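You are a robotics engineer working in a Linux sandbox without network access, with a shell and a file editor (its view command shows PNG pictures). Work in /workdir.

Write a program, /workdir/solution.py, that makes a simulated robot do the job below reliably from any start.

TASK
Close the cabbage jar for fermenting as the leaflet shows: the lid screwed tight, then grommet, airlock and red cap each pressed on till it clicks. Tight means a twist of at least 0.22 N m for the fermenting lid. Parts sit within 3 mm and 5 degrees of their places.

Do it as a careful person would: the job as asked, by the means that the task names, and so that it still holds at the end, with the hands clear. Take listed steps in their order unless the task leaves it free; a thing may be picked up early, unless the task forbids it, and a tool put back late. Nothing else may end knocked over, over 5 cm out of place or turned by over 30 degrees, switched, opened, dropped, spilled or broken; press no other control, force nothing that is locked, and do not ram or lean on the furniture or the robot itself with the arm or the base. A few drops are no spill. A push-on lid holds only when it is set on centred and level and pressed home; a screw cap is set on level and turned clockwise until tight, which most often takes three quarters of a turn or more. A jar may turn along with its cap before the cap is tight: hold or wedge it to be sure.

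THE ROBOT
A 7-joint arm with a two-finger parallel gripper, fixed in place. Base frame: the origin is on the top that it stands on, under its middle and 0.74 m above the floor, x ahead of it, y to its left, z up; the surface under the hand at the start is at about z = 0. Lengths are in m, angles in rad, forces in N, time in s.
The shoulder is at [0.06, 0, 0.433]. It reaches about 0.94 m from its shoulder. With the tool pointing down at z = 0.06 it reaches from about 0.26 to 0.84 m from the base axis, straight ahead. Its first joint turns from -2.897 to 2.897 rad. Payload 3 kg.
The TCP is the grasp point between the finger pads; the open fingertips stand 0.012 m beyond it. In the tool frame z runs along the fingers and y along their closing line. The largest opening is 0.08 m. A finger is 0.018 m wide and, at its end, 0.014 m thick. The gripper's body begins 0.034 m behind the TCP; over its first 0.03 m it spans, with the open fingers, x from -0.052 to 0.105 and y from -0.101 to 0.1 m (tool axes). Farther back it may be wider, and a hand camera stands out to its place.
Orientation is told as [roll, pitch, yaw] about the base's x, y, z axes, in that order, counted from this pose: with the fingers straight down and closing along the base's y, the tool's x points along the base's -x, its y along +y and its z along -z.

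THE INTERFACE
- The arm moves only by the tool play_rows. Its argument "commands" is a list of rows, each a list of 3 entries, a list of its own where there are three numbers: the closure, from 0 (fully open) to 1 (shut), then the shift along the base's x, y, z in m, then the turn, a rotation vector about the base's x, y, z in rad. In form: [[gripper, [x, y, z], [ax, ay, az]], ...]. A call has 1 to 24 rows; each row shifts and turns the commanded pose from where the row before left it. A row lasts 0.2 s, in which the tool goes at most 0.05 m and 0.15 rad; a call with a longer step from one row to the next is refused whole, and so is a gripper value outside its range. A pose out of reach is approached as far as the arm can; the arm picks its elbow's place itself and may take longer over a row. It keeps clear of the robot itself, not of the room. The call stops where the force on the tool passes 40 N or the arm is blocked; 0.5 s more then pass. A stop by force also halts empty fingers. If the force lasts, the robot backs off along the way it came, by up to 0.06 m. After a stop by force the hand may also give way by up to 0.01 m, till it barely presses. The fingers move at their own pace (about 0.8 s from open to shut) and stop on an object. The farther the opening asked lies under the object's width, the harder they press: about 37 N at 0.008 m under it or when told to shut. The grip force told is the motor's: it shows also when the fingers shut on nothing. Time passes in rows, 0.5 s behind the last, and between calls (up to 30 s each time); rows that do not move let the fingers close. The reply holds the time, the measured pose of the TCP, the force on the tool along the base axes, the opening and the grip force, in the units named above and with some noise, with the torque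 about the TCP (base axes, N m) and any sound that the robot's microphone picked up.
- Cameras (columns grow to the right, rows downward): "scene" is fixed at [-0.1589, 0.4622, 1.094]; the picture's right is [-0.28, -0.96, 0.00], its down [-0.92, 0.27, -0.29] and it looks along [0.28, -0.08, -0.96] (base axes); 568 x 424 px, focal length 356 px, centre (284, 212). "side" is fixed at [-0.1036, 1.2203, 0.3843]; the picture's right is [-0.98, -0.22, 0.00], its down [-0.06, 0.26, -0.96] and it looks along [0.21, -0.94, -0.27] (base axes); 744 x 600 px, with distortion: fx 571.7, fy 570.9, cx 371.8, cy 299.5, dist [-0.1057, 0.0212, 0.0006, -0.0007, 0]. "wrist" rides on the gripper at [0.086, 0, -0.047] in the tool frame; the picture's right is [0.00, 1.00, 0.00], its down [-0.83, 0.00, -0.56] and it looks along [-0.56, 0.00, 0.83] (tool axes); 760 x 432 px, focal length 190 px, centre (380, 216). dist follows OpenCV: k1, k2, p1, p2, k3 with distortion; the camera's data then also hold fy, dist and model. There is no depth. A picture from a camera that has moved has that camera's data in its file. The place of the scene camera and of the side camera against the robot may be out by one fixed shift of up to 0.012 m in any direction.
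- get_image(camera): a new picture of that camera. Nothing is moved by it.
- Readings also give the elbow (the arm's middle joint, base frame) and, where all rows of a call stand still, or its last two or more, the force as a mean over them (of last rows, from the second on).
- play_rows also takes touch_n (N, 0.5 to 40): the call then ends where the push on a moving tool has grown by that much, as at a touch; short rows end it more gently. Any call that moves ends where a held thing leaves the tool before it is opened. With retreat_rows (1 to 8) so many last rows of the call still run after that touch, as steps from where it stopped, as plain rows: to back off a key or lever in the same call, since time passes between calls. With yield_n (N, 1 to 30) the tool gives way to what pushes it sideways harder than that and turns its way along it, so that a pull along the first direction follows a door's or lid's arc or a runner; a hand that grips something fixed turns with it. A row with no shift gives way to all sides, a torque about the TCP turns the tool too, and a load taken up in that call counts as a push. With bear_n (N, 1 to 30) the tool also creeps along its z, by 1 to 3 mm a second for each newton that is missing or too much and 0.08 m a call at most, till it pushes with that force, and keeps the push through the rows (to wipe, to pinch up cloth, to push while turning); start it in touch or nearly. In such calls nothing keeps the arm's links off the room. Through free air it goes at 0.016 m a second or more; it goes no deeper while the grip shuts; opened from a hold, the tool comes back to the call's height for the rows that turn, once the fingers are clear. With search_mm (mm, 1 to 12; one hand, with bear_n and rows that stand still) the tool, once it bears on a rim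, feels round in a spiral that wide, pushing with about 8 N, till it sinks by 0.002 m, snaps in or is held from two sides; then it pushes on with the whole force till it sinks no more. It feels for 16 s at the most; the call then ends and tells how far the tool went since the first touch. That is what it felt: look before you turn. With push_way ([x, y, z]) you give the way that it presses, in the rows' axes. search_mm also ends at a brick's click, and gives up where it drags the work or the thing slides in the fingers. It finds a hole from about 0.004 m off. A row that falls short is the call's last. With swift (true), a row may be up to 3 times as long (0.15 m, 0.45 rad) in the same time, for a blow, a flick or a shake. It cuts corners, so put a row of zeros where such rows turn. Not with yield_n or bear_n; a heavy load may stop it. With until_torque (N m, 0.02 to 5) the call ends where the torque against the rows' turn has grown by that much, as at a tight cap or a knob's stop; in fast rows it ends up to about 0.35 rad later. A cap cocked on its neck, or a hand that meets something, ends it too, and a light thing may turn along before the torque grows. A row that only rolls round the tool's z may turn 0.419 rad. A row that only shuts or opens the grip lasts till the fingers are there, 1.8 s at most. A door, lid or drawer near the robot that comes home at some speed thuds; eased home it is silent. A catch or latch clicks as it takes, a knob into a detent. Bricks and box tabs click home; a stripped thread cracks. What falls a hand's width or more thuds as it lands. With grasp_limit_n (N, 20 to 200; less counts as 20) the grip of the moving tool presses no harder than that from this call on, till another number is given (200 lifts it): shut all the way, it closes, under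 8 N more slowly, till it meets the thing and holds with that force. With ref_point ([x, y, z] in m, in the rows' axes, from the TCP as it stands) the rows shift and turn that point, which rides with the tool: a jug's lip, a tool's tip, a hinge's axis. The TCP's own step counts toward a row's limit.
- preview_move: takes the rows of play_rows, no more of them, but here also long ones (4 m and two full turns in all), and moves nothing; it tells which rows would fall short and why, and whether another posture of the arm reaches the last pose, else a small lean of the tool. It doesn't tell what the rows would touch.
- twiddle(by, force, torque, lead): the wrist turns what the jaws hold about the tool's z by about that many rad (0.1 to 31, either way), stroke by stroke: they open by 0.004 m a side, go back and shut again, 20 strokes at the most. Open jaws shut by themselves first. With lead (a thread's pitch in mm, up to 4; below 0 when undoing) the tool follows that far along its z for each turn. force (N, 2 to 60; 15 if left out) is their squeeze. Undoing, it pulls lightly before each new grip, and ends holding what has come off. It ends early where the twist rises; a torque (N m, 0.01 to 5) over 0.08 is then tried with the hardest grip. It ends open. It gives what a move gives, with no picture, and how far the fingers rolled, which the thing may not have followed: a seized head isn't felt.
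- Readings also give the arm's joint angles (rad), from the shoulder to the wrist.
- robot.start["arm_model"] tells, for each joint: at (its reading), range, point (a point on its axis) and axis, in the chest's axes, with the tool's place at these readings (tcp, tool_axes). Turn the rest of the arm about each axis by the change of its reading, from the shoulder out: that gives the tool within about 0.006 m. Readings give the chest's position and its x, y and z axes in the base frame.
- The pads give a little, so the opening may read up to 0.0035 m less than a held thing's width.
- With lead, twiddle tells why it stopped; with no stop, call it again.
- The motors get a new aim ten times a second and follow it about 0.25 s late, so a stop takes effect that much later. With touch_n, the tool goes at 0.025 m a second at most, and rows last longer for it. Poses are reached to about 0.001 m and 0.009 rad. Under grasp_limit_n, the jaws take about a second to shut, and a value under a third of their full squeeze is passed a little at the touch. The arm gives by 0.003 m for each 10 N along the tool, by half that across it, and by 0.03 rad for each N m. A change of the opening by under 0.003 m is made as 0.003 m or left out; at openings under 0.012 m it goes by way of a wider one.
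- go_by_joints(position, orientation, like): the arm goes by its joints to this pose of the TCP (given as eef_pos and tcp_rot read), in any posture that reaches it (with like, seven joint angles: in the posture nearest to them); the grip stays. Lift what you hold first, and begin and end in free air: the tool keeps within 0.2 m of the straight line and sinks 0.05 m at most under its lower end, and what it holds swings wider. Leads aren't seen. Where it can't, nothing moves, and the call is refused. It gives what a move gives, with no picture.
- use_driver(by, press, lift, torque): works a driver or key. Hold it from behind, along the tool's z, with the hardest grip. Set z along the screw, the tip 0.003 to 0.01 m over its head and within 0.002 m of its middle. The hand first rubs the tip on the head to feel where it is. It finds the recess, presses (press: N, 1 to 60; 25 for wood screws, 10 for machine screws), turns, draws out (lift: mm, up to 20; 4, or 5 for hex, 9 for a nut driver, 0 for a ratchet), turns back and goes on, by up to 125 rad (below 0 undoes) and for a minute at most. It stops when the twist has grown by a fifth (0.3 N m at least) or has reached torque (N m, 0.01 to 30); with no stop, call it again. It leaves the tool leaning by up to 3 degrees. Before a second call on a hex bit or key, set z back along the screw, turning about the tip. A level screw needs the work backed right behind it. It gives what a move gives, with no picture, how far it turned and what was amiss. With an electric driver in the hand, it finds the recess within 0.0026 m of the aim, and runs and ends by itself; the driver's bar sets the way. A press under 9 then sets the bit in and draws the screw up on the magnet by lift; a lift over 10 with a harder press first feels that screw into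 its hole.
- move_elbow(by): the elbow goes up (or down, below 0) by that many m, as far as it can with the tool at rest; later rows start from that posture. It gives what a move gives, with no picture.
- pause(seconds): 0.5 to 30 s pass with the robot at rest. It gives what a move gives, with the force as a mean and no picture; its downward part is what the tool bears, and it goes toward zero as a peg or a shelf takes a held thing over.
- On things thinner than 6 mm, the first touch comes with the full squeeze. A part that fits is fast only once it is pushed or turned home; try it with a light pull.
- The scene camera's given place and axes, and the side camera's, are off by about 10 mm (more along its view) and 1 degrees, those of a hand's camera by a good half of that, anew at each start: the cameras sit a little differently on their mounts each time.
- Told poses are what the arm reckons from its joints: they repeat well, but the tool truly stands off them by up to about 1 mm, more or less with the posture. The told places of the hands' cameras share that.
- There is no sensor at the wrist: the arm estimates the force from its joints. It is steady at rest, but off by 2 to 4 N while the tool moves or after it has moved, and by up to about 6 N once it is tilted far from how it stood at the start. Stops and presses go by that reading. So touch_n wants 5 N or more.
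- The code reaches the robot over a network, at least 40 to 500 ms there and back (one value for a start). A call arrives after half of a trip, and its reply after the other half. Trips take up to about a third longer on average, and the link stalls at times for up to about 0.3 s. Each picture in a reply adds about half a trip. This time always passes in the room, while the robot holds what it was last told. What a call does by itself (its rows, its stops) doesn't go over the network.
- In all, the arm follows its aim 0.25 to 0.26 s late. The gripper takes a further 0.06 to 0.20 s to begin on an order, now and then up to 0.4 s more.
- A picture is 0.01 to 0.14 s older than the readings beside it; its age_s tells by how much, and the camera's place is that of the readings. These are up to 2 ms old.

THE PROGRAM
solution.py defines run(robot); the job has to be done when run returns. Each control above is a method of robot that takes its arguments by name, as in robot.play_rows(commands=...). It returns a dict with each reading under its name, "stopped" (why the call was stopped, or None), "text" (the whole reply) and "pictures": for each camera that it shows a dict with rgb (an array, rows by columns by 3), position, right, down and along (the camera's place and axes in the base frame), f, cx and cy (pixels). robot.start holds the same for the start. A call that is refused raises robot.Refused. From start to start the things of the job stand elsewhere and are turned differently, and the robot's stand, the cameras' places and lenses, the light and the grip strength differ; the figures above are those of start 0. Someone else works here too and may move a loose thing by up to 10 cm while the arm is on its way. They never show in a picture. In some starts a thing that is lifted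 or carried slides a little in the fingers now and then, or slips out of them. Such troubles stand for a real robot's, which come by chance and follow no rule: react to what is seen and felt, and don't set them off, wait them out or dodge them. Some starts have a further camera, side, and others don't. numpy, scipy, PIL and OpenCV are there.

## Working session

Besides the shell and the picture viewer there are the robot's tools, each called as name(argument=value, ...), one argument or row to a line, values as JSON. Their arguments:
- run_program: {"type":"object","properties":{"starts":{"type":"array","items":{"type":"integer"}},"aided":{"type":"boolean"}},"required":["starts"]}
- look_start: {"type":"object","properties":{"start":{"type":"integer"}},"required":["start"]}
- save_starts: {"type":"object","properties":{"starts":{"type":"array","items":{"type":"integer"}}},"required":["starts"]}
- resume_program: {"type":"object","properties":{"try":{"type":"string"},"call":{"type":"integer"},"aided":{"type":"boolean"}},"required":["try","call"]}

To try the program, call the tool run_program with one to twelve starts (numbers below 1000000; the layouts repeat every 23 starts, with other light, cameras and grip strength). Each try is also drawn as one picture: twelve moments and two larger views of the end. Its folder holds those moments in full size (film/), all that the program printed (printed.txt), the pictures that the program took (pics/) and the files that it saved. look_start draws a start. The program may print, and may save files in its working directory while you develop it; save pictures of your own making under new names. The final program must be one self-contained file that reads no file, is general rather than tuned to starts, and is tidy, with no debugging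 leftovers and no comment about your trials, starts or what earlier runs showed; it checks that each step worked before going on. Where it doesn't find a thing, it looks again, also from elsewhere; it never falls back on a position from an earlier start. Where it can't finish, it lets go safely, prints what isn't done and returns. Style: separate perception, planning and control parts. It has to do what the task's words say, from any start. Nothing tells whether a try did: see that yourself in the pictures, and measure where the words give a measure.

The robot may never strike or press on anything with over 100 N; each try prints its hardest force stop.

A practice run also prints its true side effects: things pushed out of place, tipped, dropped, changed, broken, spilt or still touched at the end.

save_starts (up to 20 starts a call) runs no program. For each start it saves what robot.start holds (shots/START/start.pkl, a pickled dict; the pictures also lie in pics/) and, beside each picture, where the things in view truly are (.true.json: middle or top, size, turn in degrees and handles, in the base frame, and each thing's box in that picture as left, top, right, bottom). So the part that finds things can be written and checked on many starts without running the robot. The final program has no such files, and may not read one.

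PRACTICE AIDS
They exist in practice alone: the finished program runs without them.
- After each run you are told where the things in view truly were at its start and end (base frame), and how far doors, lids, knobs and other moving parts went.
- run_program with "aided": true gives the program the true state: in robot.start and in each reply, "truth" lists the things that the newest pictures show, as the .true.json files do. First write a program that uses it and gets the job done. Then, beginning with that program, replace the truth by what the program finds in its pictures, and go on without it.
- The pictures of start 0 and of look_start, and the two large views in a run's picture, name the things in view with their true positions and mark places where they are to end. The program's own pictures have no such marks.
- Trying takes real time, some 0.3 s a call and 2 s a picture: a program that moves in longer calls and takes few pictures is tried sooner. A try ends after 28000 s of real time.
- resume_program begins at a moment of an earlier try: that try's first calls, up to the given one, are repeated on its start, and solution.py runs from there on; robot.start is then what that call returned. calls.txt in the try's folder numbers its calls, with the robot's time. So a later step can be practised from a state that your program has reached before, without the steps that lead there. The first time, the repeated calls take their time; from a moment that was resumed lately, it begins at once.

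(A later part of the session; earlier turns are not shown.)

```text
  pic 87 fit cap 1 conf 0.87 moved [ 0.5 -0.3 -1.3] err [-0.7  0.3 -0.3] tilt 2/0 w 0.0799
press_home cap t 1133.4 [0.4287 0.5429 0.3049]
   stop t 1145.1 [0.4291, 0.543, 0.2561] [2.1, 1.9, 1.3] stopped in row 10: the force on the tool changed by as much as was ask
   HEARD snap t 1147.8 [0.4283, 0.5425, 0.2561] [0.4, 0.5, 2.5]
   press 0.0(+3,-1,1) 0.0(+1,-0,2) 0.0(+1,+0,2) 0.0(+1,-0,2) catches 3
The jar is closed.
withdraw t 1152.8 [0.4284 0.5422 0.2857]
FINAL follower 0.0/0 weight 1.0/0 gasket 1.0/0 lid 0.0/0 grommet 0.0/0 airlock 0.0/0 bell 1.0/0 cap 0.0/0
pics 88 calls 596
                                                                                                                                                                                                                                                                                                                                                                                                                                                                                                                                                                                                                                                                                                                                                                                                                                                                                                                                                                                                                                                                                                                                                                                                                                                                                                                                                                                                                                                                                                                                                                                                                                                                                                                                                                                                                  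                                                                                                                                                          .
```

```bash
cd /workdir && grep -h FINAL runs/092_*/printed.txt; grep 'bell aside' runs/092_*/printed.txt; grep 'gap at' runs/092_*/printed.txt; grep -E '^[a-z]+: ' runs/092_*/printed.txt
```

```text
FINAL follower 0.0/0 weight 0.0/0 gasket 0.0/0 lid 0.0/0 grommet 0.0/0 airlock 0.0/0 bell 1.4/0 cap 0.0/0
FINAL follower 1.0/0 weight 0.0/0 gasket 1.0/0 lid 0.0/0 grommet 0.0/0 airlock 0.0/0 bell 1.0/0 cap 0.0/0
FINAL follower 0.0/0 weight 1.4/0 gasket 1.4/0 lid 0.0/0 grommet 0.0/0 airlock 0.0/0 bell 0.0/0 cap 0.0/0
FINAL follower 0.0/0 weight 2.0/0 gasket 1.4/0 lid 0.0/0 grommet 0.0/0 airlock 0.0/0 bell 2.0/0 cap 1.0/0
FINAL follower 1.0/0 weight 1.0/0 gasket 1.0/0 lid 0.0/0 grommet 0.0/0 airlock 0.0/0 bell 1.0/0 cap 0.0/0
FINAL follower 1.0/0 weight 0.0/0 gasket 1.4/0 lid 0.0/0 grommet 0.0/0 airlock 0.0/0 bell 0.0/0 cap 0.0/0
FINAL follower 1.0/0 weight 0.0/0 gasket 0.0/0 lid 0.0/0 grommet 0.0/0 airlock 0.0/0 bell 0.0/0 cap 1.0/0
FINAL follower 0.0/0 weight 0.0/0 gasket 1.0/0 lid 0.0/0 grommet 0.0/0 airlock 514.9/90 bell 475.4/0 cap 208.3/0
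FINAL follower 0.0/0 weight 1.0/0 gasket 0.0/0 lid 0.0/0 grommet 0.0/0 airlock 0.0/0 bell 1.0/0 cap 0.0/0
FINAL follower 0.0/0 weight 0.0/0 gasket 0.0/0 lid 0.0/0 grommet 0.0/0 airlock 0.0/0 bell 1.0/0 cap 0.0/0
FINAL follower 1.0/0 weight 0.0/0 gasket 0.0/0 lid 0.0/0 grommet 0.0/0 airlock 0.0/0 bell 1.0/0 cap 0.0/0
FINAL follower 0.0/0 weight 1.0/0 gasket 1.0/0 lid 0.0/0 grommet 0.0/0 airlock 0.0/0 bell 1.0/0 cap 0.0/0
runs/092_start248/printed.txt:  pic 54 bell aside [0.3 0.8] true [1. 1.] tilt 0
runs/092_start249/printed.txt:  pic 63 bell aside [ 0.5 -0.8] true [ 0. -1.] tilt 0
runs/092_start250/printed.txt:  pic 63 bell aside [0.5 1.7] true [0. 2.] tilt 0
runs/092_start250/printed.txt:  pic 64 bell aside [-0.4  0.2] true [0. 0.] tilt 0
runs/092_start251/printed.txt:  pic 54 bell aside [0.4 0.7] true [0. 2.] tilt 0
runs/092_start252/printed.txt:  pic 58 bell aside [3.2 0.2] true [3. 1.] tilt 2
runs/092_start252/printed.txt:  pic 59 bell aside [ 0.1 -0.2] true [0. 1.] tilt 0
runs/092_start253/printed.txt:  pic 63 bell aside [-0.  -0.4] true [0. 0.] tilt 0
runs/092_start254/printed.txt:  pic 63 bell aside [-0.4 -0.6] true [0. 0.] tilt 0
runs/092_start256/printed.txt:  pic 72 bell aside [-1.3 -0.8] true [-1.  0.] tilt 0
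runs/092_start257/printed.txt:  pic 72 bell aside [-1.9  0.4] true [-1.  1.] tilt 0
runs/092_start257/printed.txt:  pic 73 bell aside [-0.1  0.2] true [0. 1.] tilt 0
runs/092_start258/printed.txt:  pic 63 bell aside [-0.4 -0.1] true [1. 0.] tilt 0
runs/092_start259/printed.txt:  pic 64 bell aside [-0.2 -0.4] true [0. 1.] tilt 0
runs/092_start248/printed.txt:   gap at let go [-0.3 -0.2  0. ]
runs/092_start248/printed.txt:   gap at let go [ 0.5 -0.2  0.4]
runs/092_start248/printed.txt:   gap at let go [ 0.3 -0.2  0.2]
runs/092_start249/printed.txt:   gap at let go [-0.3 -0.4  0.1]
runs/092_start249/printed.txt:   gap at let go [0.5 0.3 0.4]
runs/092_start249/printed.txt:   gap at let go [-0.4  0.1 -0.1]
runs/092_start250/printed.txt:   gap at let go [-0.7  0.1 -0.2]
runs/092_start250/printed.txt:   gap at let go [-0.   0.6  0.7]
runs/092_start250/printed.txt:   gap at let go [ 0.8 -0.   0.8]
runs/092_start251/printed.txt:   gap at let go [-0.1 -0.1  0.2]
runs/092_start251/printed.txt:   gap at let go [ 0.4  1.3 -0.1]
runs/092_start251/printed.txt:   gap at let go [-0.3  0.2 -0.6]
runs/092_start252/printed.txt:   gap at let go [0.3 0.  0.4]
runs/092_start252/printed.txt:   gap at let go [ 0.2  0.5 -0.1]
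runs/092_start252/printed.txt:   gap at let go [-0.6 -0.5 -0.7]
runs/092_start253/printed.txt:   gap at let go [ 0.2  0.1 -0.4]
runs/092_start253/printed.txt:   gap at let go [0.3 0.1 0.6]
runs/092_start253/printed.txt:   gap at let go [-0.5  0.7 -0.7]
runs/092_start254/printed.txt:   gap at let go [ 0.1  0.2 -0.1]
runs/092_start254/printed.txt:   gap at let go [ 0.1 -0.4 -0.1]
runs/092_start254/printed.txt:   gap at let go [ 0.1  0.3 -0.4]
runs/092_start255/printed.txt:   gap at let go [ 0.5 -0.5  0. ]
runs/092_start256/printed.txt:   gap at let go [-0.6 -0.3 -0. ]
runs/092_start256/printed.txt:   gap at let go [-0.4 -0.5  0.3]
runs/092_start256/printed.txt:   gap at let go [-0.2 -0.3  0.3]
runs/092_start257/printed.txt:   gap at let go [-0.1 -0.2  0.5]
runs/092_start257/printed.txt:   gap at let go [-0.1  0.3  0.2]
runs/092_start257/printed.txt:   gap at let go [ 0.7  0.3 -1. ]
runs/092_start258/printed.txt:   gap at let go [-0.1  0.1  0.9]
runs/092_start258/printed.txt:   gap at let go [ 0.  -0.2 -0.5]
runs/092_start258/printed.txt:   gap at let go [-0.4 -0.3 -0.9]
runs/092_start259/printed.txt:   gap at let go [-0.3  0.3  0.8]
runs/092_start259/printed.txt:   gap at let go [-0.1 -0.3 -0.2]
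runs/092_start259/printed.txt:   gap at let go [ 0.2  0.5 -0.4]
runs/092_start252/printed.txt:lid: it has slipped out of the fingers
runs/092_start255/printed.txt:airlock: it is not where it was
runs/092_start255/printed.txt:airlock: the arm finds no way there
runs/092_start255/printed.txt:airlock: the arm finds no way there
runs/092_start255/printed.txt:airlock: the arm finds no way there
runs/092_start255/printed.txt:airlock: the arm finds no way there
runs/092_start255/printed.txt:airlock: the arm finds no way there
runs/092_start255/printed.txt:airlock: the arm finds no way there
runs/092_start255/printed.txt:airlock: the arm finds no way there
runs/092_start259/printed.txt:bell: it has slipped out of the fingers
runs/092_start259/printed.txt:cap: it caught on an edge
runs/092_start259/printed.txt:cap: it caught on an edge
```

```bash
cd /workdir && grep -n -A120 'take airlock' runs/092_start255/printed.txt | cut -c1-220 | head -150
```

```text
92:take airlock t 584.1 [ 0.4157 -0.0893  0.2232]
93-  pic 51 fit airlock 2 conf 0.02 moved [-0.7 -0.1  0. ] err [-50.3 -35.1  -0.2] tilt 90/90 w 0.0564
94-airlock: it is not where it was
95-recover airlock t 595.2 [ 0.8243 -0.2992  0.0888]
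96-  pic 53 stack lid+grommet conf [0.71 0.73] moved [ 0.2 -0.1  0. ] err [ 0.  -0.4 -0.4] tilt 0/0
97-find_again airlock t 613.8 [ 0.4155 -0.0894  0.3011]
98-  pic 56 fallen airlock (array([ 0.912, -0.285,  0.018]), 'err [19.  -2.3 -0.2] tilt 90/90')
99-  pic 59 fallen airlock (array([ 0.911, -0.285,  0.019]), 'err [18.  -2.1  1. ] tilt 89/90')
100:take airlock t 648.2 [ 0.6684 -0.2087  0.086 ]
101-airlock: the arm finds no way there
102-recover airlock t 648.2 [ 0.6684 -0.2087  0.086 ]
103-  pic 61 stack lid+grommet conf [0.72 0.72] moved [-0.1  0.1  0. ] err [-0.1 -0.3 -0.4] tilt 0/0
104-find_again airlock t 668.8 [ 0.4159 -0.0892  0.3013]
105-  pic 64 fallen airlock (array([ 0.912, -0.286,  0.018]), 'err [19.1 -2.6 -0.2] tilt 90/90')
106-  pic 67 fallen airlock (array([ 0.911, -0.285,  0.019]), 'err [17.6 -2.   1. ] tilt 89/90')
107:take airlock t 703.3 [ 0.6683 -0.209   0.0851]
108-airlock: the arm finds no way there
109-recover airlock t 703.3 [ 0.6683 -0.209   0.0851]
110-  pic 69 stack lid+grommet conf [0.7  0.72] moved [0.1 0.1 0. ] err [-0.  -0.2 -0.4] tilt 0/0
111-find_again airlock t 723.0 [ 0.4162 -0.0889  0.3006]
112-  pic 72 fallen airlock (array([ 0.912, -0.285,  0.018]), 'err [19.  -2.5 -0.2] tilt 90/90')
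113-  pic 75 fallen airlock (array([ 0.913, -0.286,  0.018]), 'err [20.3 -3.  -0.2] tilt 90/90')
114:take airlock t 757.5 [ 0.6679 -0.2093  0.0854]
115-airlock: the arm finds no way there
116-recover airlock t 757.5 [ 0.6679 -0.2093  0.0854]
117-  pic 77 stack lid+grommet conf [0.69 0.74] moved [-0.  -0.2  0. ] err [-0.1 -0.4 -0.4] tilt 0/0
118-find_again airlock t 777.2 [ 0.4154 -0.0892  0.3009]
119-  pic 80 fallen airlock (array([ 0.912, -0.285,  0.018]), 'err [18.8 -2.5 -0.2] tilt 90/90')
120-  pic 83 fallen airlock (array([ 0.893, -0.282,  0.019]), 'err [0.3 0.8 1.1] tilt 91/90')
121:take airlock t 811.5 [ 0.6684 -0.2093  0.0856]
122-airlock: the arm finds no way there
123-recover airlock t 811.5 [ 0.6684 -0.2093  0.0856]
124-  pic 85 stack lid+grommet conf [0.72 0.73] moved [-0.   0.2  0. ] err [-0.1 -0.1 -0.4] tilt 0/0
125-find_again airlock t 831.2 [ 0.4156 -0.0893  0.3014]
126-  pic 88 fallen airlock (array([ 0.912, -0.286,  0.018]), 'err [19.  -2.5 -0.2] tilt 90/90')
127-  pic 91 fallen airlock (array([ 0.893, -0.282,  0.019]), 'err [0.4 0.7 1.1] tilt 91/90')
128:take airlock t 865.4 [ 0.6679 -0.209   0.0852]
129-airlock: the arm finds no way there
130-recover airlock t 865.4 [ 0.6679 -0.209   0.0852]
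131-  pic 93 stack lid+grommet conf [0.74 0.73] moved [ 0.1 -0.2  0. ] err [ 0.1 -0.3 -0.4] tilt 0/0
132-find_again airlock t 885.3 [ 0.4163 -0.0889  0.3011]
133-  pic 96 fallen airlock (array([ 0.912, -0.286,  0.018]), 'err [18.8 -2.6 -0.2] tilt 90/90')
134-  pic 99 fallen airlock (array([ 0.912, -0.285,  0.018]), 'err [19.1 -2.5 -0.2] tilt 90/90')
135:take airlock t 919.8 [ 0.668  -0.2094  0.0853]
136-airlock: the arm finds no way there
137-recover airlock t 919.8 [ 0.668  -0.2094  0.0853]
138-  pic 101 stack lid+grommet conf [0.73 0.72] moved [-0.2  0.   0. ] err [-0.2 -0.3 -0.4] tilt 0/0
139-find_again airlock t 939.4 [ 0.4162 -0.0893  0.301 ]
140-  pic 104 fallen airlock (array([ 0.912, -0.285,  0.018]), 'err [18.8 -2.4 -0.2] tilt 90/90')
141-  pic 107 fallen airlock (array([ 0.894, -0.282,  0.019]), 'err [0.6 0.6 1. ] tilt 91/90')
142:take airlock t 973.6 [ 0.6678 -0.2095  0.0856]
143-airlock: the arm finds no way there
144-Stopped: the airlock did not get to its place. Not done: airlock, bell, cap.
145-withdraw t 973.6 [ 0.6678 -0.2095  0.0856]
146-FINAL follower 0.0/0 weight 0.0/0 gasket 1.0/0 lid 0.0/0 grommet 0.0/0 airlock 514.9/90 bell 475.4/0 cap 208.3/0
147-pics 108 calls 470
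148-                                                                                                                                                                                                                        
```

View /workdir/runs/092_start255/film.png

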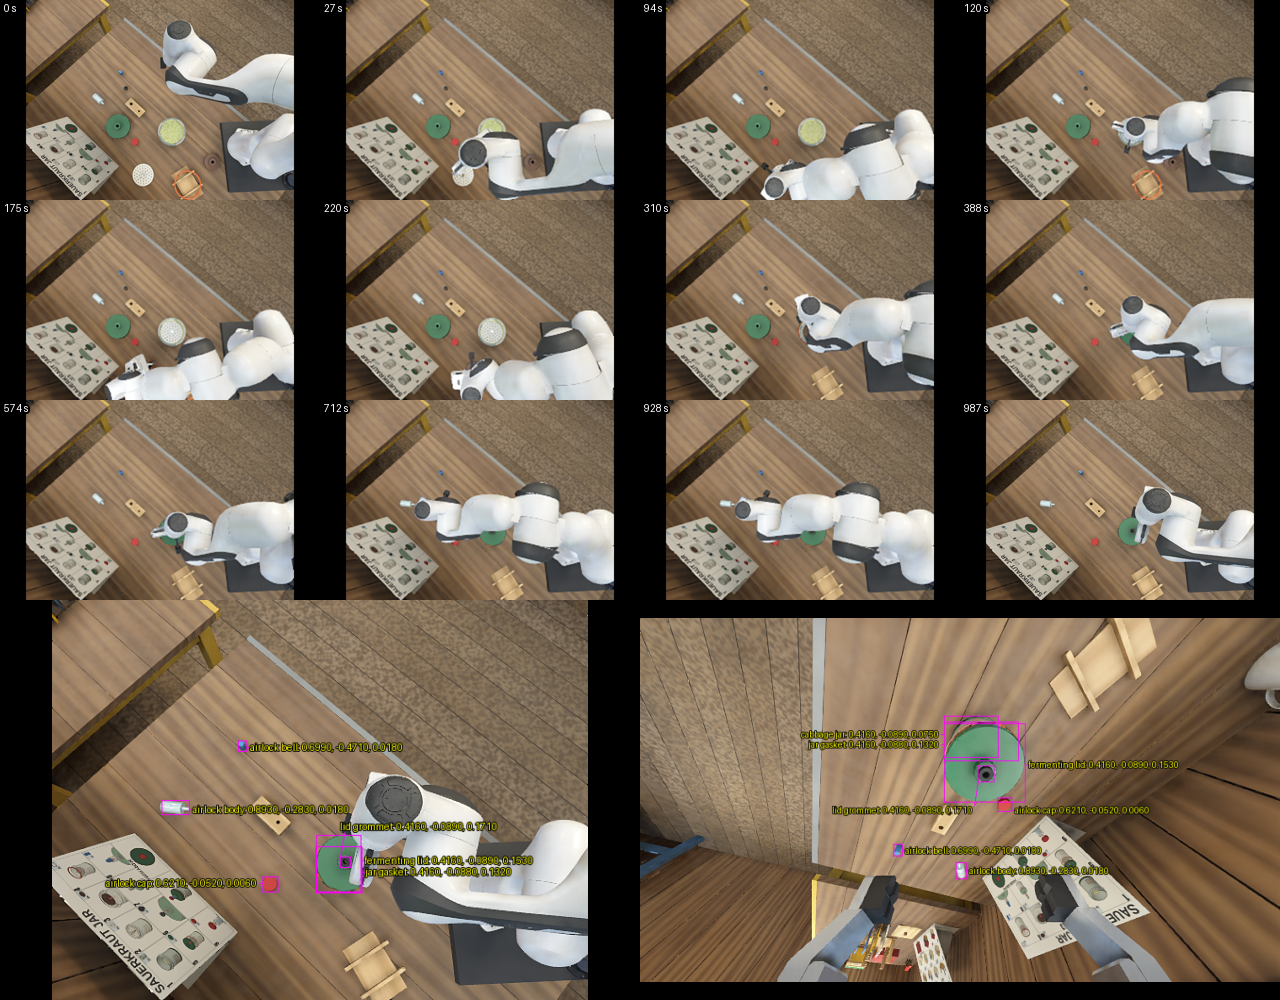

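```bash
cd /workdir && cat src/a_world.py src/c_tasks.py
```

```text
# Round things as stacked tubes (inner radius, outer radius, bottom, top) along their own z.
TUBES = {
    "jar": [(0.060, 0.0625, 0, 0.150), (0.060, 0.072, 0.126, 0.131), (0, 0.060, 0, 0.092)],
    "follower": [(0, 0.0575, 0, 0.006), (0, 0.008, 0.006, 0.045)],
    "weight": [(0.0088, 0.045, 0.002, 0.013), (0.0088, 0.0193, 0.013, 0.028)],
    "gasket": [(0.065, 0.072, 0.001, 0.0045)],
    "lid": [(0.0083, 0.0697, 0, 0.021), (0.0083, 0.0192, 0.021, 0.0372)],
    "grommet": [(0.005, 0.0078, 0.002, 0.011), (0.005, 0.0125, 0.011, 0.0178)],
    "airlock": [(0, 0.0047, 0, 0.018), (0, 0.0178, 0.018, 0.078)],
    "bell": [(0, 0.0105, 0.0005, 0.035)],
    "cap": [(0, 0.021, 0.001, 0.012)],
}
# Other things as boxes (lower corner, upper corner) in their own axes; the wall's are the leaflet's.
BOXES = {
    "block": [((-0.060, -0.025, 0), (0.060, 0.025, 0.024))],
    "rest": [((-0.085, -0.050, 0), (0.085, 0.050, 0.004)),
             ((-0.045, -0.070, 0), (-0.035, 0.070, 0.016)),
             ((0.035, -0.070, 0), (0.045, 0.070, 0.016))],
    "leaflet": [((-0.21, -0.0965, 0), (0.21, 0.0965, 0.265))],
    "wall": [((-3, 0.18, -1), (3, 1, 0.6))],
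}
# The leaflet's face leans back from the front of its box to a ridge at this y.
LEAFLET_RIDGE = 0.056
# The robot's own stand: plate and foot, then pedestal, column and camera pole as (x, y, tube).
STAND_BOXES = [((-0.195, -0.120, 0.07), (0.146, 0.220, 0.10)), ((-0.095, -0.095, 0.10), (0.10, 0.095, 0.19))]
STAND_TUBES = [(0, 0, (0, 0.12, 0, 0.07)), (0.06, 0, (0, 0.075, 0.1, 0.38)), (-0.16, 0.19, (0, 0.045, 0.1, 1.3))]
SHOULDER_RADIUS = 0.12
# The plate with the margin that the robot keeps from its edges.
PLATE_GUARD = (-0.206, -0.131, 0.07), (0.157, 0.231, 0.10)
# A finger as boxes: half width, inner and outer face from the pad, and extent along the tool's z.
FINGER_BOXES = [(0.0095, -0.001, 0.0145, -0.010, 0.0125), (0.011, 0.002, 0.027, -0.034, -0.008)]

ORDER = ["follower", "weight", "gasket", "lid", "grommet", "airlock", "bell", "cap"]
# Height of each part's lower end over the table once it is in its place.
SEAT = {"follower": 0.092, "weight": 0.0975, "gasket": 0.130, "lid": 0.134,
        "grommet": 0.162, "airlock": 0.163, "bell": 0.190, "cap": 0.231}
INSIDE = ("follower", "weight")
HOLLOW = ("bell", "cap")
REST_HEIGHT = 0.016
BLOCK_HOLE_FLOOR = 0.006
FARTHEST, EASY_REACH = 1.05, 0.47


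def length_of(name):
    return max(tube[3] for tube in TUBES[name])


def radius_of(name):
    return max(tube[1] for tube in TUBES[name])


@dataclass(eq=False)
class Thing:
    """A thing and where it is; its shape counts as wider by the doubt about that."""
    name: str
    pose: np.ndarray
    doubt: float = 0.0
    squash: np.ndarray = field(default_factory=lambda: np.eye(3))  # how a grip deforms it, in its own axes

    @property
    def foot(self):
        return self.pose[:3, 3]

    @property
    def axis(self):
        return self.pose[:3, 2]

    @property
    def middle(self):
        return self.foot + (self.axis * length_of(self.name) / 2 if self.name in TUBES else 0)


def stands_upright(thing):
    return tilt_of(thing.pose) < 0.9


def distance_aside(a, b):
    return float(np.linalg.norm((a.middle - b.middle)[:2]))


def box_corners(box):
    return np.array(np.meshgrid(*np.transpose(box))).reshape(3, -1).T


def leaflet_face():
    (left, front, _), (right, _, top) = BOXES["leaflet"][0]
    return np.array([[left, front, 0], [right, front, 0], [right, LEAFLET_RIDGE, top], [left, LEAFLET_RIDGE, top]])


def tube_distance(points, tube):
    inner, outer, bottom, top = tube
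    radius = np.hypot(points[..., 0], points[..., 1])
    across = np.maximum(radius - outer, inner - radius) if inner else radius - outer
    along = np.maximum(points[..., 2] - top, bottom - points[..., 2])
    return np.hypot(np.maximum(across, 0), np.maximum(along, 0)) + np.minimum(np.maximum(across, along), 0)


def box_distance(points, box):
    beyond = np.maximum(box[0] - points, points - box[1])
    return np.linalg.norm(np.maximum(beyond, 0), axis=-1) + np.minimum(beyond.max(-1), 0)


def thing_distance(points, thing):
    local = transform(inverse(thing.pose), points)
    if thing.name in TUBES:
        distance = np.min([tube_distance(local, tube) for tube in TUBES[thing.name]], axis=0)
    else:
        distance = np.min([box_distance(local, box) for box in BOXES[thing.name]], axis=0)
    if thing.name == "leaflet":
        foot, _, _, ridge = leaflet_face()
        distance = np.maximum(distance, (local - foot) @ unit(np.cross([1, 0, 0], ridge - foot)))
    return distance - thing.doubt


def stand_distance(points):
    distances = [box_distance(points, box) for box in STAND_BOXES]
    distances += [tube_distance(points - [x, y, 0], tube) for x, y, tube in STAND_TUBES]
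    return np.min(distances, axis=0)


@dataclass(frozen=True)
class Handling:
    """How a part is handled."""
    width: float      # across the grip
    squeeze: float    # how far the jaws are asked to go under that; soft and thin parts are held gently
    tips: float       # height of the fingertips over the part's lower end
    rest: float       # height of that end over the table on the jar, before it is screwed or pressed on
    fall: float = 0   # how far above that it is let go, where the fingers cannot follow it

    @property
    def let_go(self):
        return self.rest + self.fall


HANDLING = {
    "follower": Handling(0.0155, 0.02, 0.025, 0.092),
    "weight": Handling(0.040, 0.02, 0.017, 0.0975),
    "gasket": Handling(0.007, 0.02, -0.005, 0.130, fall=0.028),
    "lid": Handling(0.038, 0.02, 0.025, 0.140),
    "grommet": Handling(0.025, 0.007, 0.009, 0.163),
    "airlock": Handling(0.036, 0.003, 0.056, 0.163),
    "bell": Handling(0.021, 0.003, 0.026, 0.190, fall=0.028),
    "cap": Handling(0.042, 0.003, 0.003, 0.233, fall=0.0025),
}
# The push fits, and the opening with which the fingertips press each of them home.
PRESSED = {"grommet": 0.012, "airlock": 0.022, "cap": 0.0}
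GASKET_MIDLINE = 0.0685
FINGERTIP, HALF_FINGER = 0.012, 0.009
SPARE, NARROW_SPARE = 0.020, 0.012
PICK_RISE = 0.07
EASY_COST, DETOUR_COST = 2.0, 1.0


def leaning_tool(position, azimuth, lean=0.0):
    """The tool pointing down, its camera behind it when facing the azimuth; lean swings the fingers forward."""
    return pose(position, rotation(UP * azimuth) @ rotation([0, -lean, 0]) @ TOOL_DOWN)


@dataclass(eq=False)
class Hold:
    """A way to hold a part: the tool's pose in the part's axes and the width between the pads."""
    tool: np.ndarray
    width: float


def holds_from_above(thing, leans):
    """Holds on an upright part by its sides, or on the gasket by its wall."""
    name, holds = thing.name, {}
    tips = max(HANDLING[name].tips, 0.001 - thing.foot[2])
    for lean in np.radians(leans):
        height = tips + 0.006 * np.cos(lean) + HALF_FINGER * abs(np.sin(lean))
        for side in (-GASKET_MIDLINE, GASKET_MIDLINE) if name == "gasket" else (0,):
            tool = leaning_tool([0, side, height], 0, lean) @ pose(UP * (0.006 - FINGERTIP))
            holds[Hold(tool, HANDLING[name].width)] = 2 * abs(lean)
    return holds


def holds_across(name, leans, shares, depth, skew=0.0):
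    """Holds across a lying part, with the fingertips so deep beyond its axis."""
    width = HANDLING[name].width / np.cos(skew) + 2 * HALF_FINGER * abs(np.tan(skew))
    return {Hold(pose(UP * share * length_of(name), rotation([skew, 0, 0]))
                 @ leaning_tool((0, 0, 0), 0, side * lean) @ pose(UP * (depth - FINGERTIP)), width): 2 * abs(skew)
            for lean in np.radians(leans) for share in shares for side in (-1, 1)}


def holds_lengthwise():
    """Holds on the lying airlock by the two ends of its cup, above the stem."""
    _, _, bottom, top = TUBES["airlock"][1]
    return {Hold(pose([-0.020, 0, (bottom + top) / 2], [[0, 0, 1], [side, 0, 0], [0, side, 0]]), top - bottom): 0.5
            for side in (-1, 1)}


def working_holds(thing):
    """Holds, each with a cost, that are exact enough to put a part on the jar."""
    if stands_upright(thing) or thing.name not in ("airlock", "bell"):
        return holds_from_above(thing, [0, -8, 8, -15, 15, -25, 25, -35, 35, -45, 45])
    depth = min(FINGERTIP, 0.6 * radius_of(thing.name))
    shares = [0.64, 0.74, 0.84] if thing.name == "airlock" else [1.0]
    return holds_across(thing.name, [40, 50, 60, 70, 80, 90], shares, depth)


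def resting_pose(thing, hold):
    """How a fetched part is to rest over the origin: upright if it stood, else lying with the hand above it."""
    x, y, _ = hold.tool[:3, 2]
    return pose() if stands_upright(thing) else spun(lying(thing.name, 0), -np.arctan2(y, x))


def release_pose(thing, hold):
    """The cost and pose of letting a part go with the hand clear of the table: as it is to rest, raised or tipped."""
    options = []
    for tip in (0,) if stands_upright(thing) else (0, 0.1, 0.2, 0.3):
        tipped = pose(axes=rotation([0, tip, 0])) @ resting_pose(thing, hold)
        bottom, tool = min(hull_of(Thing(thing.name, tipped))[:, 2].min(), 0), tipped @ hold.tool
        depth = min(bottom, lowest_point(tool, finger_spheres(hold.width)[0]) - 0.001,
                    lowest_point(tool, hand_spheres()) - 0.0025)
        options.append((3 * tip + 300 * (bottom - depth), shifted(tipped, -UP * depth)))
    return min(options, key=lambda option: option[0])


def fetching_holds(thing):
    """Holds, each with a cost, that only serve to fetch a part from an awkward place."""
    if stands_upright(thing):
        return holds_from_above(thing, range(-55, 56, 5))
    if tilt_of(thing.pose) > 2.1:
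        return {hold: release_pose(thing, hold)[0] for hold in holds_across(thing.name, range(110, 166, 5), [0], 0.006)}
    holds = holds_lengthwise() if thing.name == "airlock" else {}
    for skew in np.radians([0, -15, 15, -30, 30]):
        holds |= holds_across(thing.name, [45, 60, 75, 90, 105, 120, 135], [0.45, 0.64, 0.82], 0.005, skew)
    return holds


def moves_with(holds, place, rise, spare=SPARE, roll=0.4):
    """Moves at which a held part has a given place, turned any way about its axis; the hand may roll so far."""
    moves = []
    for angle in ALL_ROUND:
        turned = spun(place, angle)
        for hold, cost in holds.items():
            tool = turned @ hold.tool
            if tool[2, 2] < 0.2 and abs(tool[2, 1]) < roll:
                moves.append(Move(tool, min(hold.width + spare, 0.08), rise, cost + 3 * abs(tool[2, 1]), hold))
    return moves


def stacked_before(name):
    return ["jar"] + ORDER[:ORDER.index(name)]


def place_on_jar(things, name, height):
    """A part upright at a height over the jar."""
    return Thing(name, pose([*things["jar"].foot[:2], height]))


def is_down(thing):
    """Whether a part is level and as low as it gets when it rests in its place."""
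    highest = HANDLING[thing.name].rest + (0.008 if thing.name in INSIDE else 0.004)
    return tilt_of(thing.pose) < 0.14 and SEAT[thing.name] - 0.010 < thing.foot[2] < highest


def hover_height(name):
    """The height from which a held part is aimed a last time at its place on the jar."""
    top = max(SEAT.get(below, 0) + length_of(below) for below in stacked_before(name))
    return max(top + 0.008, HANDLING[name].let_go + 0.011)


def plan_settings(planner, name, holds):
    """Ranked moves that bring a held part to its place on the jar; the gasket, which may droop, comes in high."""
    placed = place_on_jar(planner.things, name, HANDLING[name].let_go)
    rise = hover_height(name) + (0.055 if name == "gasket" else 0.014) - placed.foot[2]
    moves = moves_with(holds, placed.pose, rise, roll=0.7)
    return planner.supposing(placed).rank(moves, stacked_before(name) + [name])


def onward_costs(planner, thing):
    """What the setting on the jar costs with each working hold that allows one."""
    return {move.hold: move.cost for move in reversed(plan_settings(planner, thing.name, working_holds(thing)))}


def plan_grips(planner, thing, fetched):
    """Ranked grips on a part, and whether they lead straight to the jar rather than to a free spot."""
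    direct = planner.rank(moves_with(onward_costs(planner, thing), thing.pose, PICK_RISE), [thing.name])
    if direct and (fetched or direct[0].cost < EASY_COST):
        return direct, True
    moves = moves_with(fetching_holds(thing), thing.pose, PICK_RISE, NARROW_SPARE)
    fetching = planner.rank(moves, [thing.name])
    if not fetching or fetching[0].cost > 2 * EASY_COST:
        moves += [replace(move, rise=0.01, back=PICK_RISE, cost=move.cost + 0.5) for move in moves]
        fetching = planner.rank(moves, [thing.name], swing=True)
    if direct and (not fetching or direct[0].cost < fetching[0].cost + DETOUR_COST):
        return direct, True
    return fetching, False


def plan_drag(planner, thing):
    """Ranked moves that set the shut fingertips on a part's near edge, and the way from there toward easy reach."""
    outward = (thing.middle - planner.arm.shoulder) * (1, 1, 0)
    way = unit(EASY_REACH * unit(outward) - outward)
    _, radius, _, top = max(TUBES[thing.name], key=lambda tube: tube[1])
    spot = thing.foot + way * max(radius - 0.007, 0) + UP * top
    tools = [leaning_tool(spot, azimuth, lean) @ pose([-HALF_FINGER * np.sign(lean), 0, -FINGERTIP])
             for azimuth in ALL_ROUND for lean in np.radians(np.arange(-50, 51, 10))]
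    return planner.rank([Move(tool, 0.0, 0.02) for tool in tools], [thing.name], swing=True), way


def plan_lift(planner, tool, opening, held):
    """Tool poses that lift a part: straight up, or with a step aside where something overhangs it."""
    def column(aside):
        return np.array([shifted(tool, aside + UP * rise) for rise in np.linspace(0.025, PICK_RISE, 7)])

    straight = column(0)
    if planner.carry_room(straight, opening, held).min() > 0.002:
        return [straight[-1]]
    best = max(map(column, circle(0.03, 0, 16)), key=lambda tools: planner.carry_room(tools, opening, held).min())
    return [straight[0], best[0], best[-1]]


def free_spots(planner, thing, known_table):
    """Roomy points in easy reach, between points that are known to be on the table."""
    outline = cv2.convexHull(np.array(known_table)[:, :2].astype(np.float32))
    points = Grid((0.3, 0), 0.6, 0.02).points(0).reshape(-1, 3)
    points = points[[cv2.pointPolygonTest(outline, (float(x), float(y)), False) > 0 for x, y, _ in points]]
    low = planner.distance(points + UP * 0.01) - np.hypot(*(hull_of(thing) - thing.middle)[:, :2].T).max()
    reach = np.linalg.norm((points - planner.arm.shoulder)[:, :2], axis=1)
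    high = planner.distance(points + UP * 0.1)
    worth = np.minimum(low, 0.04) + np.minimum(high, 0.14) - 0.25 * np.abs(reach - EASY_REACH)
    spots = []
    for index in np.argsort(-worth):
        if low[index] > 0.012 and all(np.linalg.norm(points[index] - spot) > 0.06 for spot in spots):
            spots.append(points[index])
    return spots[:8]


def plan_set_down(planner, thing, hold, known_table):
    """Ranked moves that set a fetched part down where it is easily taken anew."""
    rested = Thing(thing.name, resting_pose(thing, hold))
    onward, release, found = onward_costs(planner, rested), release_pose(thing, hold)[1], []
    for spot in free_spots(planner, rested, known_table):
        places = [pose(spot, rotation(UP * angle)) @ release for angle in np.radians(np.arange(0, 360, 20))]
        moves = [Move(place @ hold.tool, min(hold.width + NARROW_SPARE, 0.08), PICK_RISE) for place in places]
        for move in planner.rank(moves, [thing.name])[:3 if stands_upright(thing) else None]:
            there = Thing(thing.name, move.tool @ inverse(release @ hold.tool) @ rested.pose)
            regrips = planner.supposing(there).rank(moves_with(onward, there.pose, PICK_RISE), [thing.name])
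            found.append(replace(move, cost=move.cost + (regrips[0].cost if regrips else 10 * EASY_COST)))
        if found and min(move.cost for move in found) < EASY_COST / 2:
            break
    return sorted(found, key=lambda move: move.cost)
```

```bash
cd /workdir && cat src/c_kin.py src/c_plan.py
```

```text
# =============================================================================
# Planning
# =============================================================================

class Kinematics:
    """The arm's chain of joints and a cover of spheres for its links."""

    MARGINS = np.array([0.045, 0.045, 0.045, 0.015, 0.045, 0.045, 0.045])  # kept from the joints' limits

    def __init__(self, start):
        model = start["arm_model"]
        chest = pose(start["chest position"], Rotation.from_matrix(np.array(start["chest axes"]).T).as_matrix())
        self.reference = np.array(model["at"])
        self.low, self.high = np.array(model["range"]).T
        self.points = transform(chest, model["point"])
        self.axes = unit(np.array(model["axis"]) @ chest[:3, :3].T)
        self.tool = chest @ pose(model["tcp"], Rotation.from_matrix(np.array(model["tool_axes"]).T).as_matrix())
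        self.shoulder = self.points[0]
        self.cross = np.array([np.cross(np.eye(3), axis) for axis in self.axes])
        self.cover = self._cover_links()

    def _cover_links(self):
        """Spheres (link, centre, radius) around elbow, forearm and wrist."""
        elbow, wrist, tcp = self.points[3], self.points[4], self.tool[:3, 3]
        across_elbow, forearm, across_wrist, along_tool = self.axes[3:]
        spheres = [(3, elbow + s * across_elbow, 0.065) for s in (-0.05, 0.05)]
        spheres += [(4, wrist - s * forearm, 0.062) for s in (0.22, 0.28, 0.34)]
        spheres += [(4, wrist - s * forearm + 0.08 * across_wrist, 0.048) for s in (0, 0.05, 0.10, 0.15)]
        spheres += [(5, wrist + s * across_wrist, 0.055) for s in (0, 0.04)]
        spheres += [(5, tcp - s * along_tool, 0.052) for s in (0.17, 0.21, 0.25)]
        links, centres, radii = zip(*spheres)
        return np.array(links), np.array(centres), np.array(radii)

    def links(self, joints):
        """For each row of joint angles, how each link has moved from the reference posture."""
        change = np.atleast_2d(joints) - self.reference
        sine, versine = np.sin(change)[..., None, None], 1 - np.cos(change)[..., None, None]
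        steps = np.tile(np.eye(4), change.shape + (1, 1))
        steps[..., :3, :3] += sine * self.cross + versine * (self.cross @ self.cross)
        steps[..., :3, 3] = self.points - np.einsum("njab,jb->nja", steps[..., :3, :3], self.points)
        for joint in range(1, 7):
            steps[:, joint] = steps[:, joint - 1] @ steps[:, joint]
        return steps

    def forward(self, joints):
        return self.links(joints)[:, 6] @ self.tool

    def link_spheres(self, joints):
        index, centres, radii = self.cover
        moved = self.links(joints)[:, index]
        return np.einsum("nsab,sb->nsa", moved[..., :3, :3], centres) + moved[..., :3, 3], radii

    def solve(self, goals, seeds, rounds=40, settle=0.0, upright=True):
        """Joint angles for many tool poses at once, and how far each one misses (m).

        With settle, the arm's spare freedom keeps it off its limits and, if upright, its elbow up.
        """
        goals = np.reshape(goals, (-1, 4, 4))
        low, high = self.low + self.MARGINS, self.high - self.MARGINS
        joints = np.clip(np.broadcast_to(seeds, (len(goals), 7)), low, high)
        for round_ in range(rounds + 1):
            links = self.links(joints)
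            tools = links[:, 6] @ self.tool
            turn = rotation_vector(goals[:, :3, :3] @ tools[:, :3, :3].transpose(0, 2, 1))
            error = np.c_[goals[:, :3, 3] - tools[:, :3, 3], 0.25 * turn]
            miss = np.linalg.norm(error, axis=1)
            if round_ == rounds or (not settle and miss.max() < 1e-5):
                return joints, miss
            axes = np.einsum("njab,jb->nja", links[..., :3, :3], self.axes)
            points = np.einsum("njab,jb->nja", links[..., :3, :3], self.points) + links[..., :3, 3]
            jacobian = np.concatenate([np.cross(axes, tools[:, None, :3, 3] - points), 0.25 * axes], 2)
            wish = np.zeros_like(joints)
            if settle and round_ < rounds - 6:
                if upright:
                    wish[:, 2] = -joints[:, 2]
                    wish[:, 4] = -0.2 * joints[:, 4]
                wish += 3 * (np.maximum(low + 0.25 - joints, 0) - np.maximum(joints - high + 0.25, 0))
                wish *= settle
            step = self._step(jacobian, error, wish, miss)
            free = ~(((joints <= low) & (step < 0)) | ((joints >= high) & (step > 0)))
            if not free.all():
                step = self._step(jacobian * free[..., None], error, wish * free, miss)
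            step *= np.minimum(1, 0.4 / np.maximum(np.abs(step).max(1, keepdims=True), 1e-9))
            joints = np.clip(joints + step, low, high)

    @staticmethod
    def _step(jacobian, error, wish, miss):
        damping = (1e-5 + 0.03 * miss)[:, None, None] * np.eye(6)
        rest = error - np.einsum("nje,nj->ne", jacobian, wish)
        weights = np.linalg.solve(jacobian.transpose(0, 2, 1) @ jacobian + damping, rest[..., None])
        return wish + (jacobian @ weights)[..., 0]

    def natural(self, goals):
        """Elbow-up joint angles for many tool poses, and how far each one misses."""
        goals = np.reshape(goals, (-1, 4, 4))
        wrists = goals[:, :3, 3] - 0.2 * goals[:, :3, 2] - self.shoulder
        seeds = np.tile([0.0, 0.3, 0.0, 2.1, 0.0, 0.74, 0.0], (len(goals), 1))
        seeds[:, 0] = np.arctan2(wrists[:, 1], wrists[:, 0])
        seeded = self.forward(seeds)
        for seed, start, goal in zip(seeds, seeded, goals):
            left = (turn_onto(start[:3, 2], goal[:3, 2]) @ start[:3, :3]).T @ goal[:3, :3]
            middle = (self.low[6] + self.high[6]) / 2
            seed[6] = middle + (np.arctan2(left[1, 0], left[0, 0]) - middle + np.pi) % (2 * np.pi) - np.pi
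        return self.solve(goals, seeds, settle=0.3)

    def slack(self, joints):
        """How far the joint nearest to a limit is from it."""
        return np.minimum(joints - self.low, self.high - joints).min(-1)


def hand_spheres():
    """Rows of x, y, z, radius that cover the gripper's body, the camera and the flange."""
    spheres = [(x, y, -0.044, 0.010) for x in (-0.011, 0.011) for y in np.linspace(-0.093, 0.093, 13)]
    spheres += [(0, y, -0.070, 0.030) for y in np.linspace(-0.074, 0.074, 7)]
    spheres += [(x, y, -0.092, 0.018) for x in (-0.015, 0.015) for y in np.linspace(-0.087, 0.087, 7)]
    spheres += [(-0.042, y, z, 0.013) for y in (-0.011, 0.011) for z in (-0.054, -0.077)]
    spheres += [(0.092, 0, -0.057, 0.020), (0.068, 0, -0.073, 0.012), (0.047, 0, -0.085, 0.012)]
    spheres += [(0, y, -0.122, 0.026) for y in (-0.076, 0.076)] + [(0, 0, -0.125, 0.048)]
    return np.array(spheres)


def finger_spheres(openings):
    """For each opening, rows of x, y, z, radius that cover both fingers."""
    spheres = [(x, 0.007, z, 0.007) for x in (-0.003, 0.003) for z in (0.005, -0.005)]
    spheres += [(0, 0.014, -0.017, 0.012), (0, 0.017, -0.028, 0.012)]
    spheres += [(x, y, 0.011, 0.001) for x in (-0.008, 0.008) for y in (0.001, 0.013)]
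    finger = spheres + np.reshape(openings, (-1, 1, 1)) * (0, 0.5, 0, 0)
    return np.hstack([finger, finger * (1, -1, 1, 1)])


def lowest_point(tool, spheres):
    return float((transform(tool, spheres[:, :3])[:, 2] - spheres[:, 3]).min())


def part_spheres(name):
    """Small spheres along the rims of a round part, in its own axes."""
    spheres = []
    for _, outer, bottom, top in TUBES[name]:
        size = min(0.004, (top - bottom) / 2)
        for height in np.linspace(bottom + size, top - size, 1 + int((top - bottom) / 0.012)):
            ring = circle(outer - size, height, int(np.clip(outer / 0.003, 4, 24)))
            spheres.append(np.c_[ring, np.full(len(ring), size)])
    return np.vstack(spheres)


@dataclass(eq=False)
class Move:
    """A tool pose to work at, entered in a straight line from `rise` above it and `back` behind the fingers."""
    tool: np.ndarray
    opening: float
    rise: float = 0.0
    cost: float = 0.0
    hold: object = None
    back: float = 0.0
    entry_joints: np.ndarray = None

    @property
    def way_out(self):
        return UP * self.rise - self.tool[:3, 2] * self.back

    @property
    def entry(self):
        return shifted(self.tool, self.way_out)


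class Planner:
    """Finds postures and paths that keep clear of the things on the table and of the stand."""

    LEAST_ROOM = 0.003
    TRANSIT_ROOM, DROOP_ROOM = 0.025, 0.05  # the latter for the gasket, which may hang lower than it was seen
    # Changes of the seven joints that lead from the usual posture to one with the wrist swung round,
    # and to one with the elbow swung out, which reaches nearer to the shoulder.
    WRIST_SWINGS = [(0, 0, 0, 0, roll, 0.6, -roll) for roll in (-2.6, -1.8, 1.8, 2.6)]
    ELBOW_SWINGS = [(-1.1 * side, -0.5, 1.4 * side, -0.1, 1.1 * side, 0.4, -0.75 * side) for side in (-1, 1)]

    def __init__(self, kinematics, things):
        self.arm = kinematics
        self.things = things
        self.body = hand_spheres()
        self.bumps = []  # tool poses that the hand has failed to get to

    def supposing(self, thing):
        """A planner for the same table with one thing placed anew."""
        return Planner(self.arm, {**self.things, thing.name: thing})

    def distance(self, points, skip=()):
        distances = [thing_distance(points, thing) for name, thing in self.things.items() if name not in skip]
        return np.min(distances + [stand_distance(points), box_distance(points, PLATE_GUARD)], axis=0)

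    def _sweep(self, tools, spheres, skip=(), table_weight=1.0):
        centres = spheres[..., :3] @ tools[:, :3, :3].transpose(0, 2, 1) + tools[:, None, :3, 3]
        shoulder = np.linalg.norm(centres - self.arm.shoulder, axis=-1) - SHOULDER_RADIUS
        around = np.minimum(self.distance(centres, skip), shoulder) - spheres[..., 3]
        return np.minimum(around, table_weight * (centres[..., 2] - spheres[..., 3])).min(1)

    def _tool_room(self, tools, openings, touching=()):
        """Free room around the hand. At work, the fingers may come near the table and what they touch."""
        fingers = self._sweep(tools, finger_spheres(openings), touching, 4.0 if touching else 1.0)
        return np.minimum(self._sweep(tools, self.body, table_weight=1.5), fingers * (2 if touching else 1))

    def _link_room(self, joints):
        centres, radii = self.arm.link_spheres(joints)
        return (np.minimum(self.distance(centres), centres[..., 2]) - radii).min(1)

    def carry_room(self, tools, opening, held):
        """Free room around the hand and what it holds."""
        room = self._tool_room(tools, opening)
        if held is None:
            return room
        load = part_spheres(held.name)
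        load[:, :3] = transform(held.pose, load[:, :3])
        return np.minimum(room, self._sweep(tools, load))

    def _transit_room(self, joints, opening, held):
        return np.minimum(self.carry_room(self.arm.forward(joints), opening, held), self._link_room(joints))

    def rank(self, moves, touching=(), swing=False):
        """The moves that the arm can make, the cheapest first, each with its posture."""
        moves, room = np.array(moves, object), np.full(len(moves), np.inf)
        for share in np.linspace(0, 1, 5):
            if len(moves):
                tools = np.array([shifted(move.tool, share * move.way_out) for move in moves])
                room = np.minimum(room, self._tool_room(tools, [move.opening for move in moves], touching))
                moves, room = moves[room >= self.LEAST_ROOM], room[room >= self.LEAST_ROOM]
        if not len(moves):
            return []
        tools = [move.tool for move in moves]
        usual, miss = self.arm.natural(tools)
        ranked = self._feasible(moves, room, usual, miss)
        too_near = not ranked and usual[:, 3].max() > self.arm.high[3] - 0.06
        for change in self.WRIST_SWINGS * swing + self.ELBOW_SWINGS * bool(too_near):
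            joints, miss = self.arm.solve(tools, usual + change, settle=0.1, upright=False)
            ranked += self._feasible(moves, room, joints, miss, surcharge=1.0)
        for move, bump in product(ranked, self.bumps):
            shift, turn = pose_gap(move.tool, bump)
            move.cost += 5 * np.exp(-shift @ shift / 0.06 ** 2 - turn @ turn / 0.8 ** 2)
        return sorted(ranked, key=lambda move: move.cost)

    def _feasible(self, moves, room, joints, miss, surcharge=0.0):
        """The moves that these postures serve, each charged for being cramped, stretched or near a joint's limit."""
        raised, raised_miss = self.arm.solve([move.entry for move in moves], joints, rounds=15)
        room = np.minimum(room, np.minimum(self._link_room(joints), self._link_room(raised)) - 0.005)
        slack = np.minimum(self.arm.slack(joints), self.arm.slack(raised))
        stretch = np.maximum(1.0 - np.minimum(joints[:, 3], raised[:, 3]), 0)
        costs = (3 * np.maximum(1 - room / 0.018, 0) ** 2 + 2 * np.maximum(1 - slack / 0.25, 0) ** 2 + 3 * stretch
                 + 0.3 * np.abs(joints[:, 2]) + 0.15 * np.abs(joints[:, 4]) + surcharge)
        good = (np.maximum(miss, raised_miss) < 3e-4) & (room >= self.LEAST_ROOM)
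        good &= np.abs(raised - joints).max(1) < 0.7
        return [replace(move, cost=move.cost + cost, entry_joints=posture)
                for move, cost, posture in zip(moves[good], costs[good], raised[good])]

    def route(self, start, goal, opening, held=None, variant=0):
        """Postures that lead from one posture to another with room to spare, or None; each variant differs."""
        ends = np.array([start, goal])
        end_room = self._transit_room(ends, opening, held)
        end_room = np.minimum(0.7 * end_room, end_room - 0.001)
        ample = self.DROOP_ROOM if held and held.name == "gasket" and variant < 2 else self.TRANSIT_ROOM

        def clear(a, b):
            postures = np.linspace(a, b, 4 + int(np.abs(b - a).max() / 0.025))
            away = np.linalg.norm(postures[:, None] - ends, axis=2)
            wanted = np.minimum((end_room + 0.035 * away).min(1), ample)
            return all((self._transit_room(postures[i::4], opening, held) >= wanted[i::4]).all() for i in range(4))

        tools = self.arm.forward(ends)
        outward = (tools[:, :3, 3] - self.arm.shoulder) * (1, 1, 0)
        pulls = {0: (0, 0.5, 1), 1: (1,)}.get(variant, ())
        for pull, height in product(pulls, np.arange(0.08, 0.5, 0.04)):
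            steps = pull * (EASY_REACH * unit(outward) - outward) + np.outer((height - tools[:, 2, 3]).clip(0), UP)
            raised = self.arm.solve([shifted(tool, step) for tool, step in zip(tools, steps)], ends)[0]
            path = [start, *raised[np.linalg.norm(steps, axis=1) > 0.002], goal]
            if all(clear(a, b) for a, b in pairwise(path)):
                return path[1:]
        return self._explore(start, goal, clear, np.random.default_rng(variant))

    def _explore(self, start, goal, clear, random):
        """Grows a tree of clear paths from each end until the two meet."""
        trees = [[[start]], [[goal]]]
        for round_ in range(400):
            grown, other = trees[round_ % 2], trees[1 - round_ % 2]
            aim = start + random.uniform() * (goal - start) + random.normal((0, -0.3, 0, -0.3, 0, 0, 0), 0.5)
            aim = aim.clip(self.arm.low + 0.1, self.arm.high - 0.1)
            branch = min(grown, key=lambda path: np.linalg.norm(path[-1] - aim))
            tip = branch[-1] + (aim - branch[-1]) * min(1, 0.6 / np.linalg.norm(aim - branch[-1]))
            if clear(branch[-1], tip):
                grown.append(branch + [tip])
                across = min(other, key=lambda path: np.linalg.norm(path[-1] - tip))
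                if clear(tip, across[-1]):
                    path = grown[-1] + across[::-1]
                    return self._shortened(path[::-1] if round_ % 2 else path, clear)
        return None

    def _shortened(self, path, clear):
        """The postures of a path after its first, without those that can be left out."""
        if len(path) == 1:
            return []
        farthest = next(index for index in range(len(path) - 1, 0, -1) if index == 1 or clear(path[0], path[index]))
        return [path[farthest]] + self._shortened(path[farthest:], clear)
```

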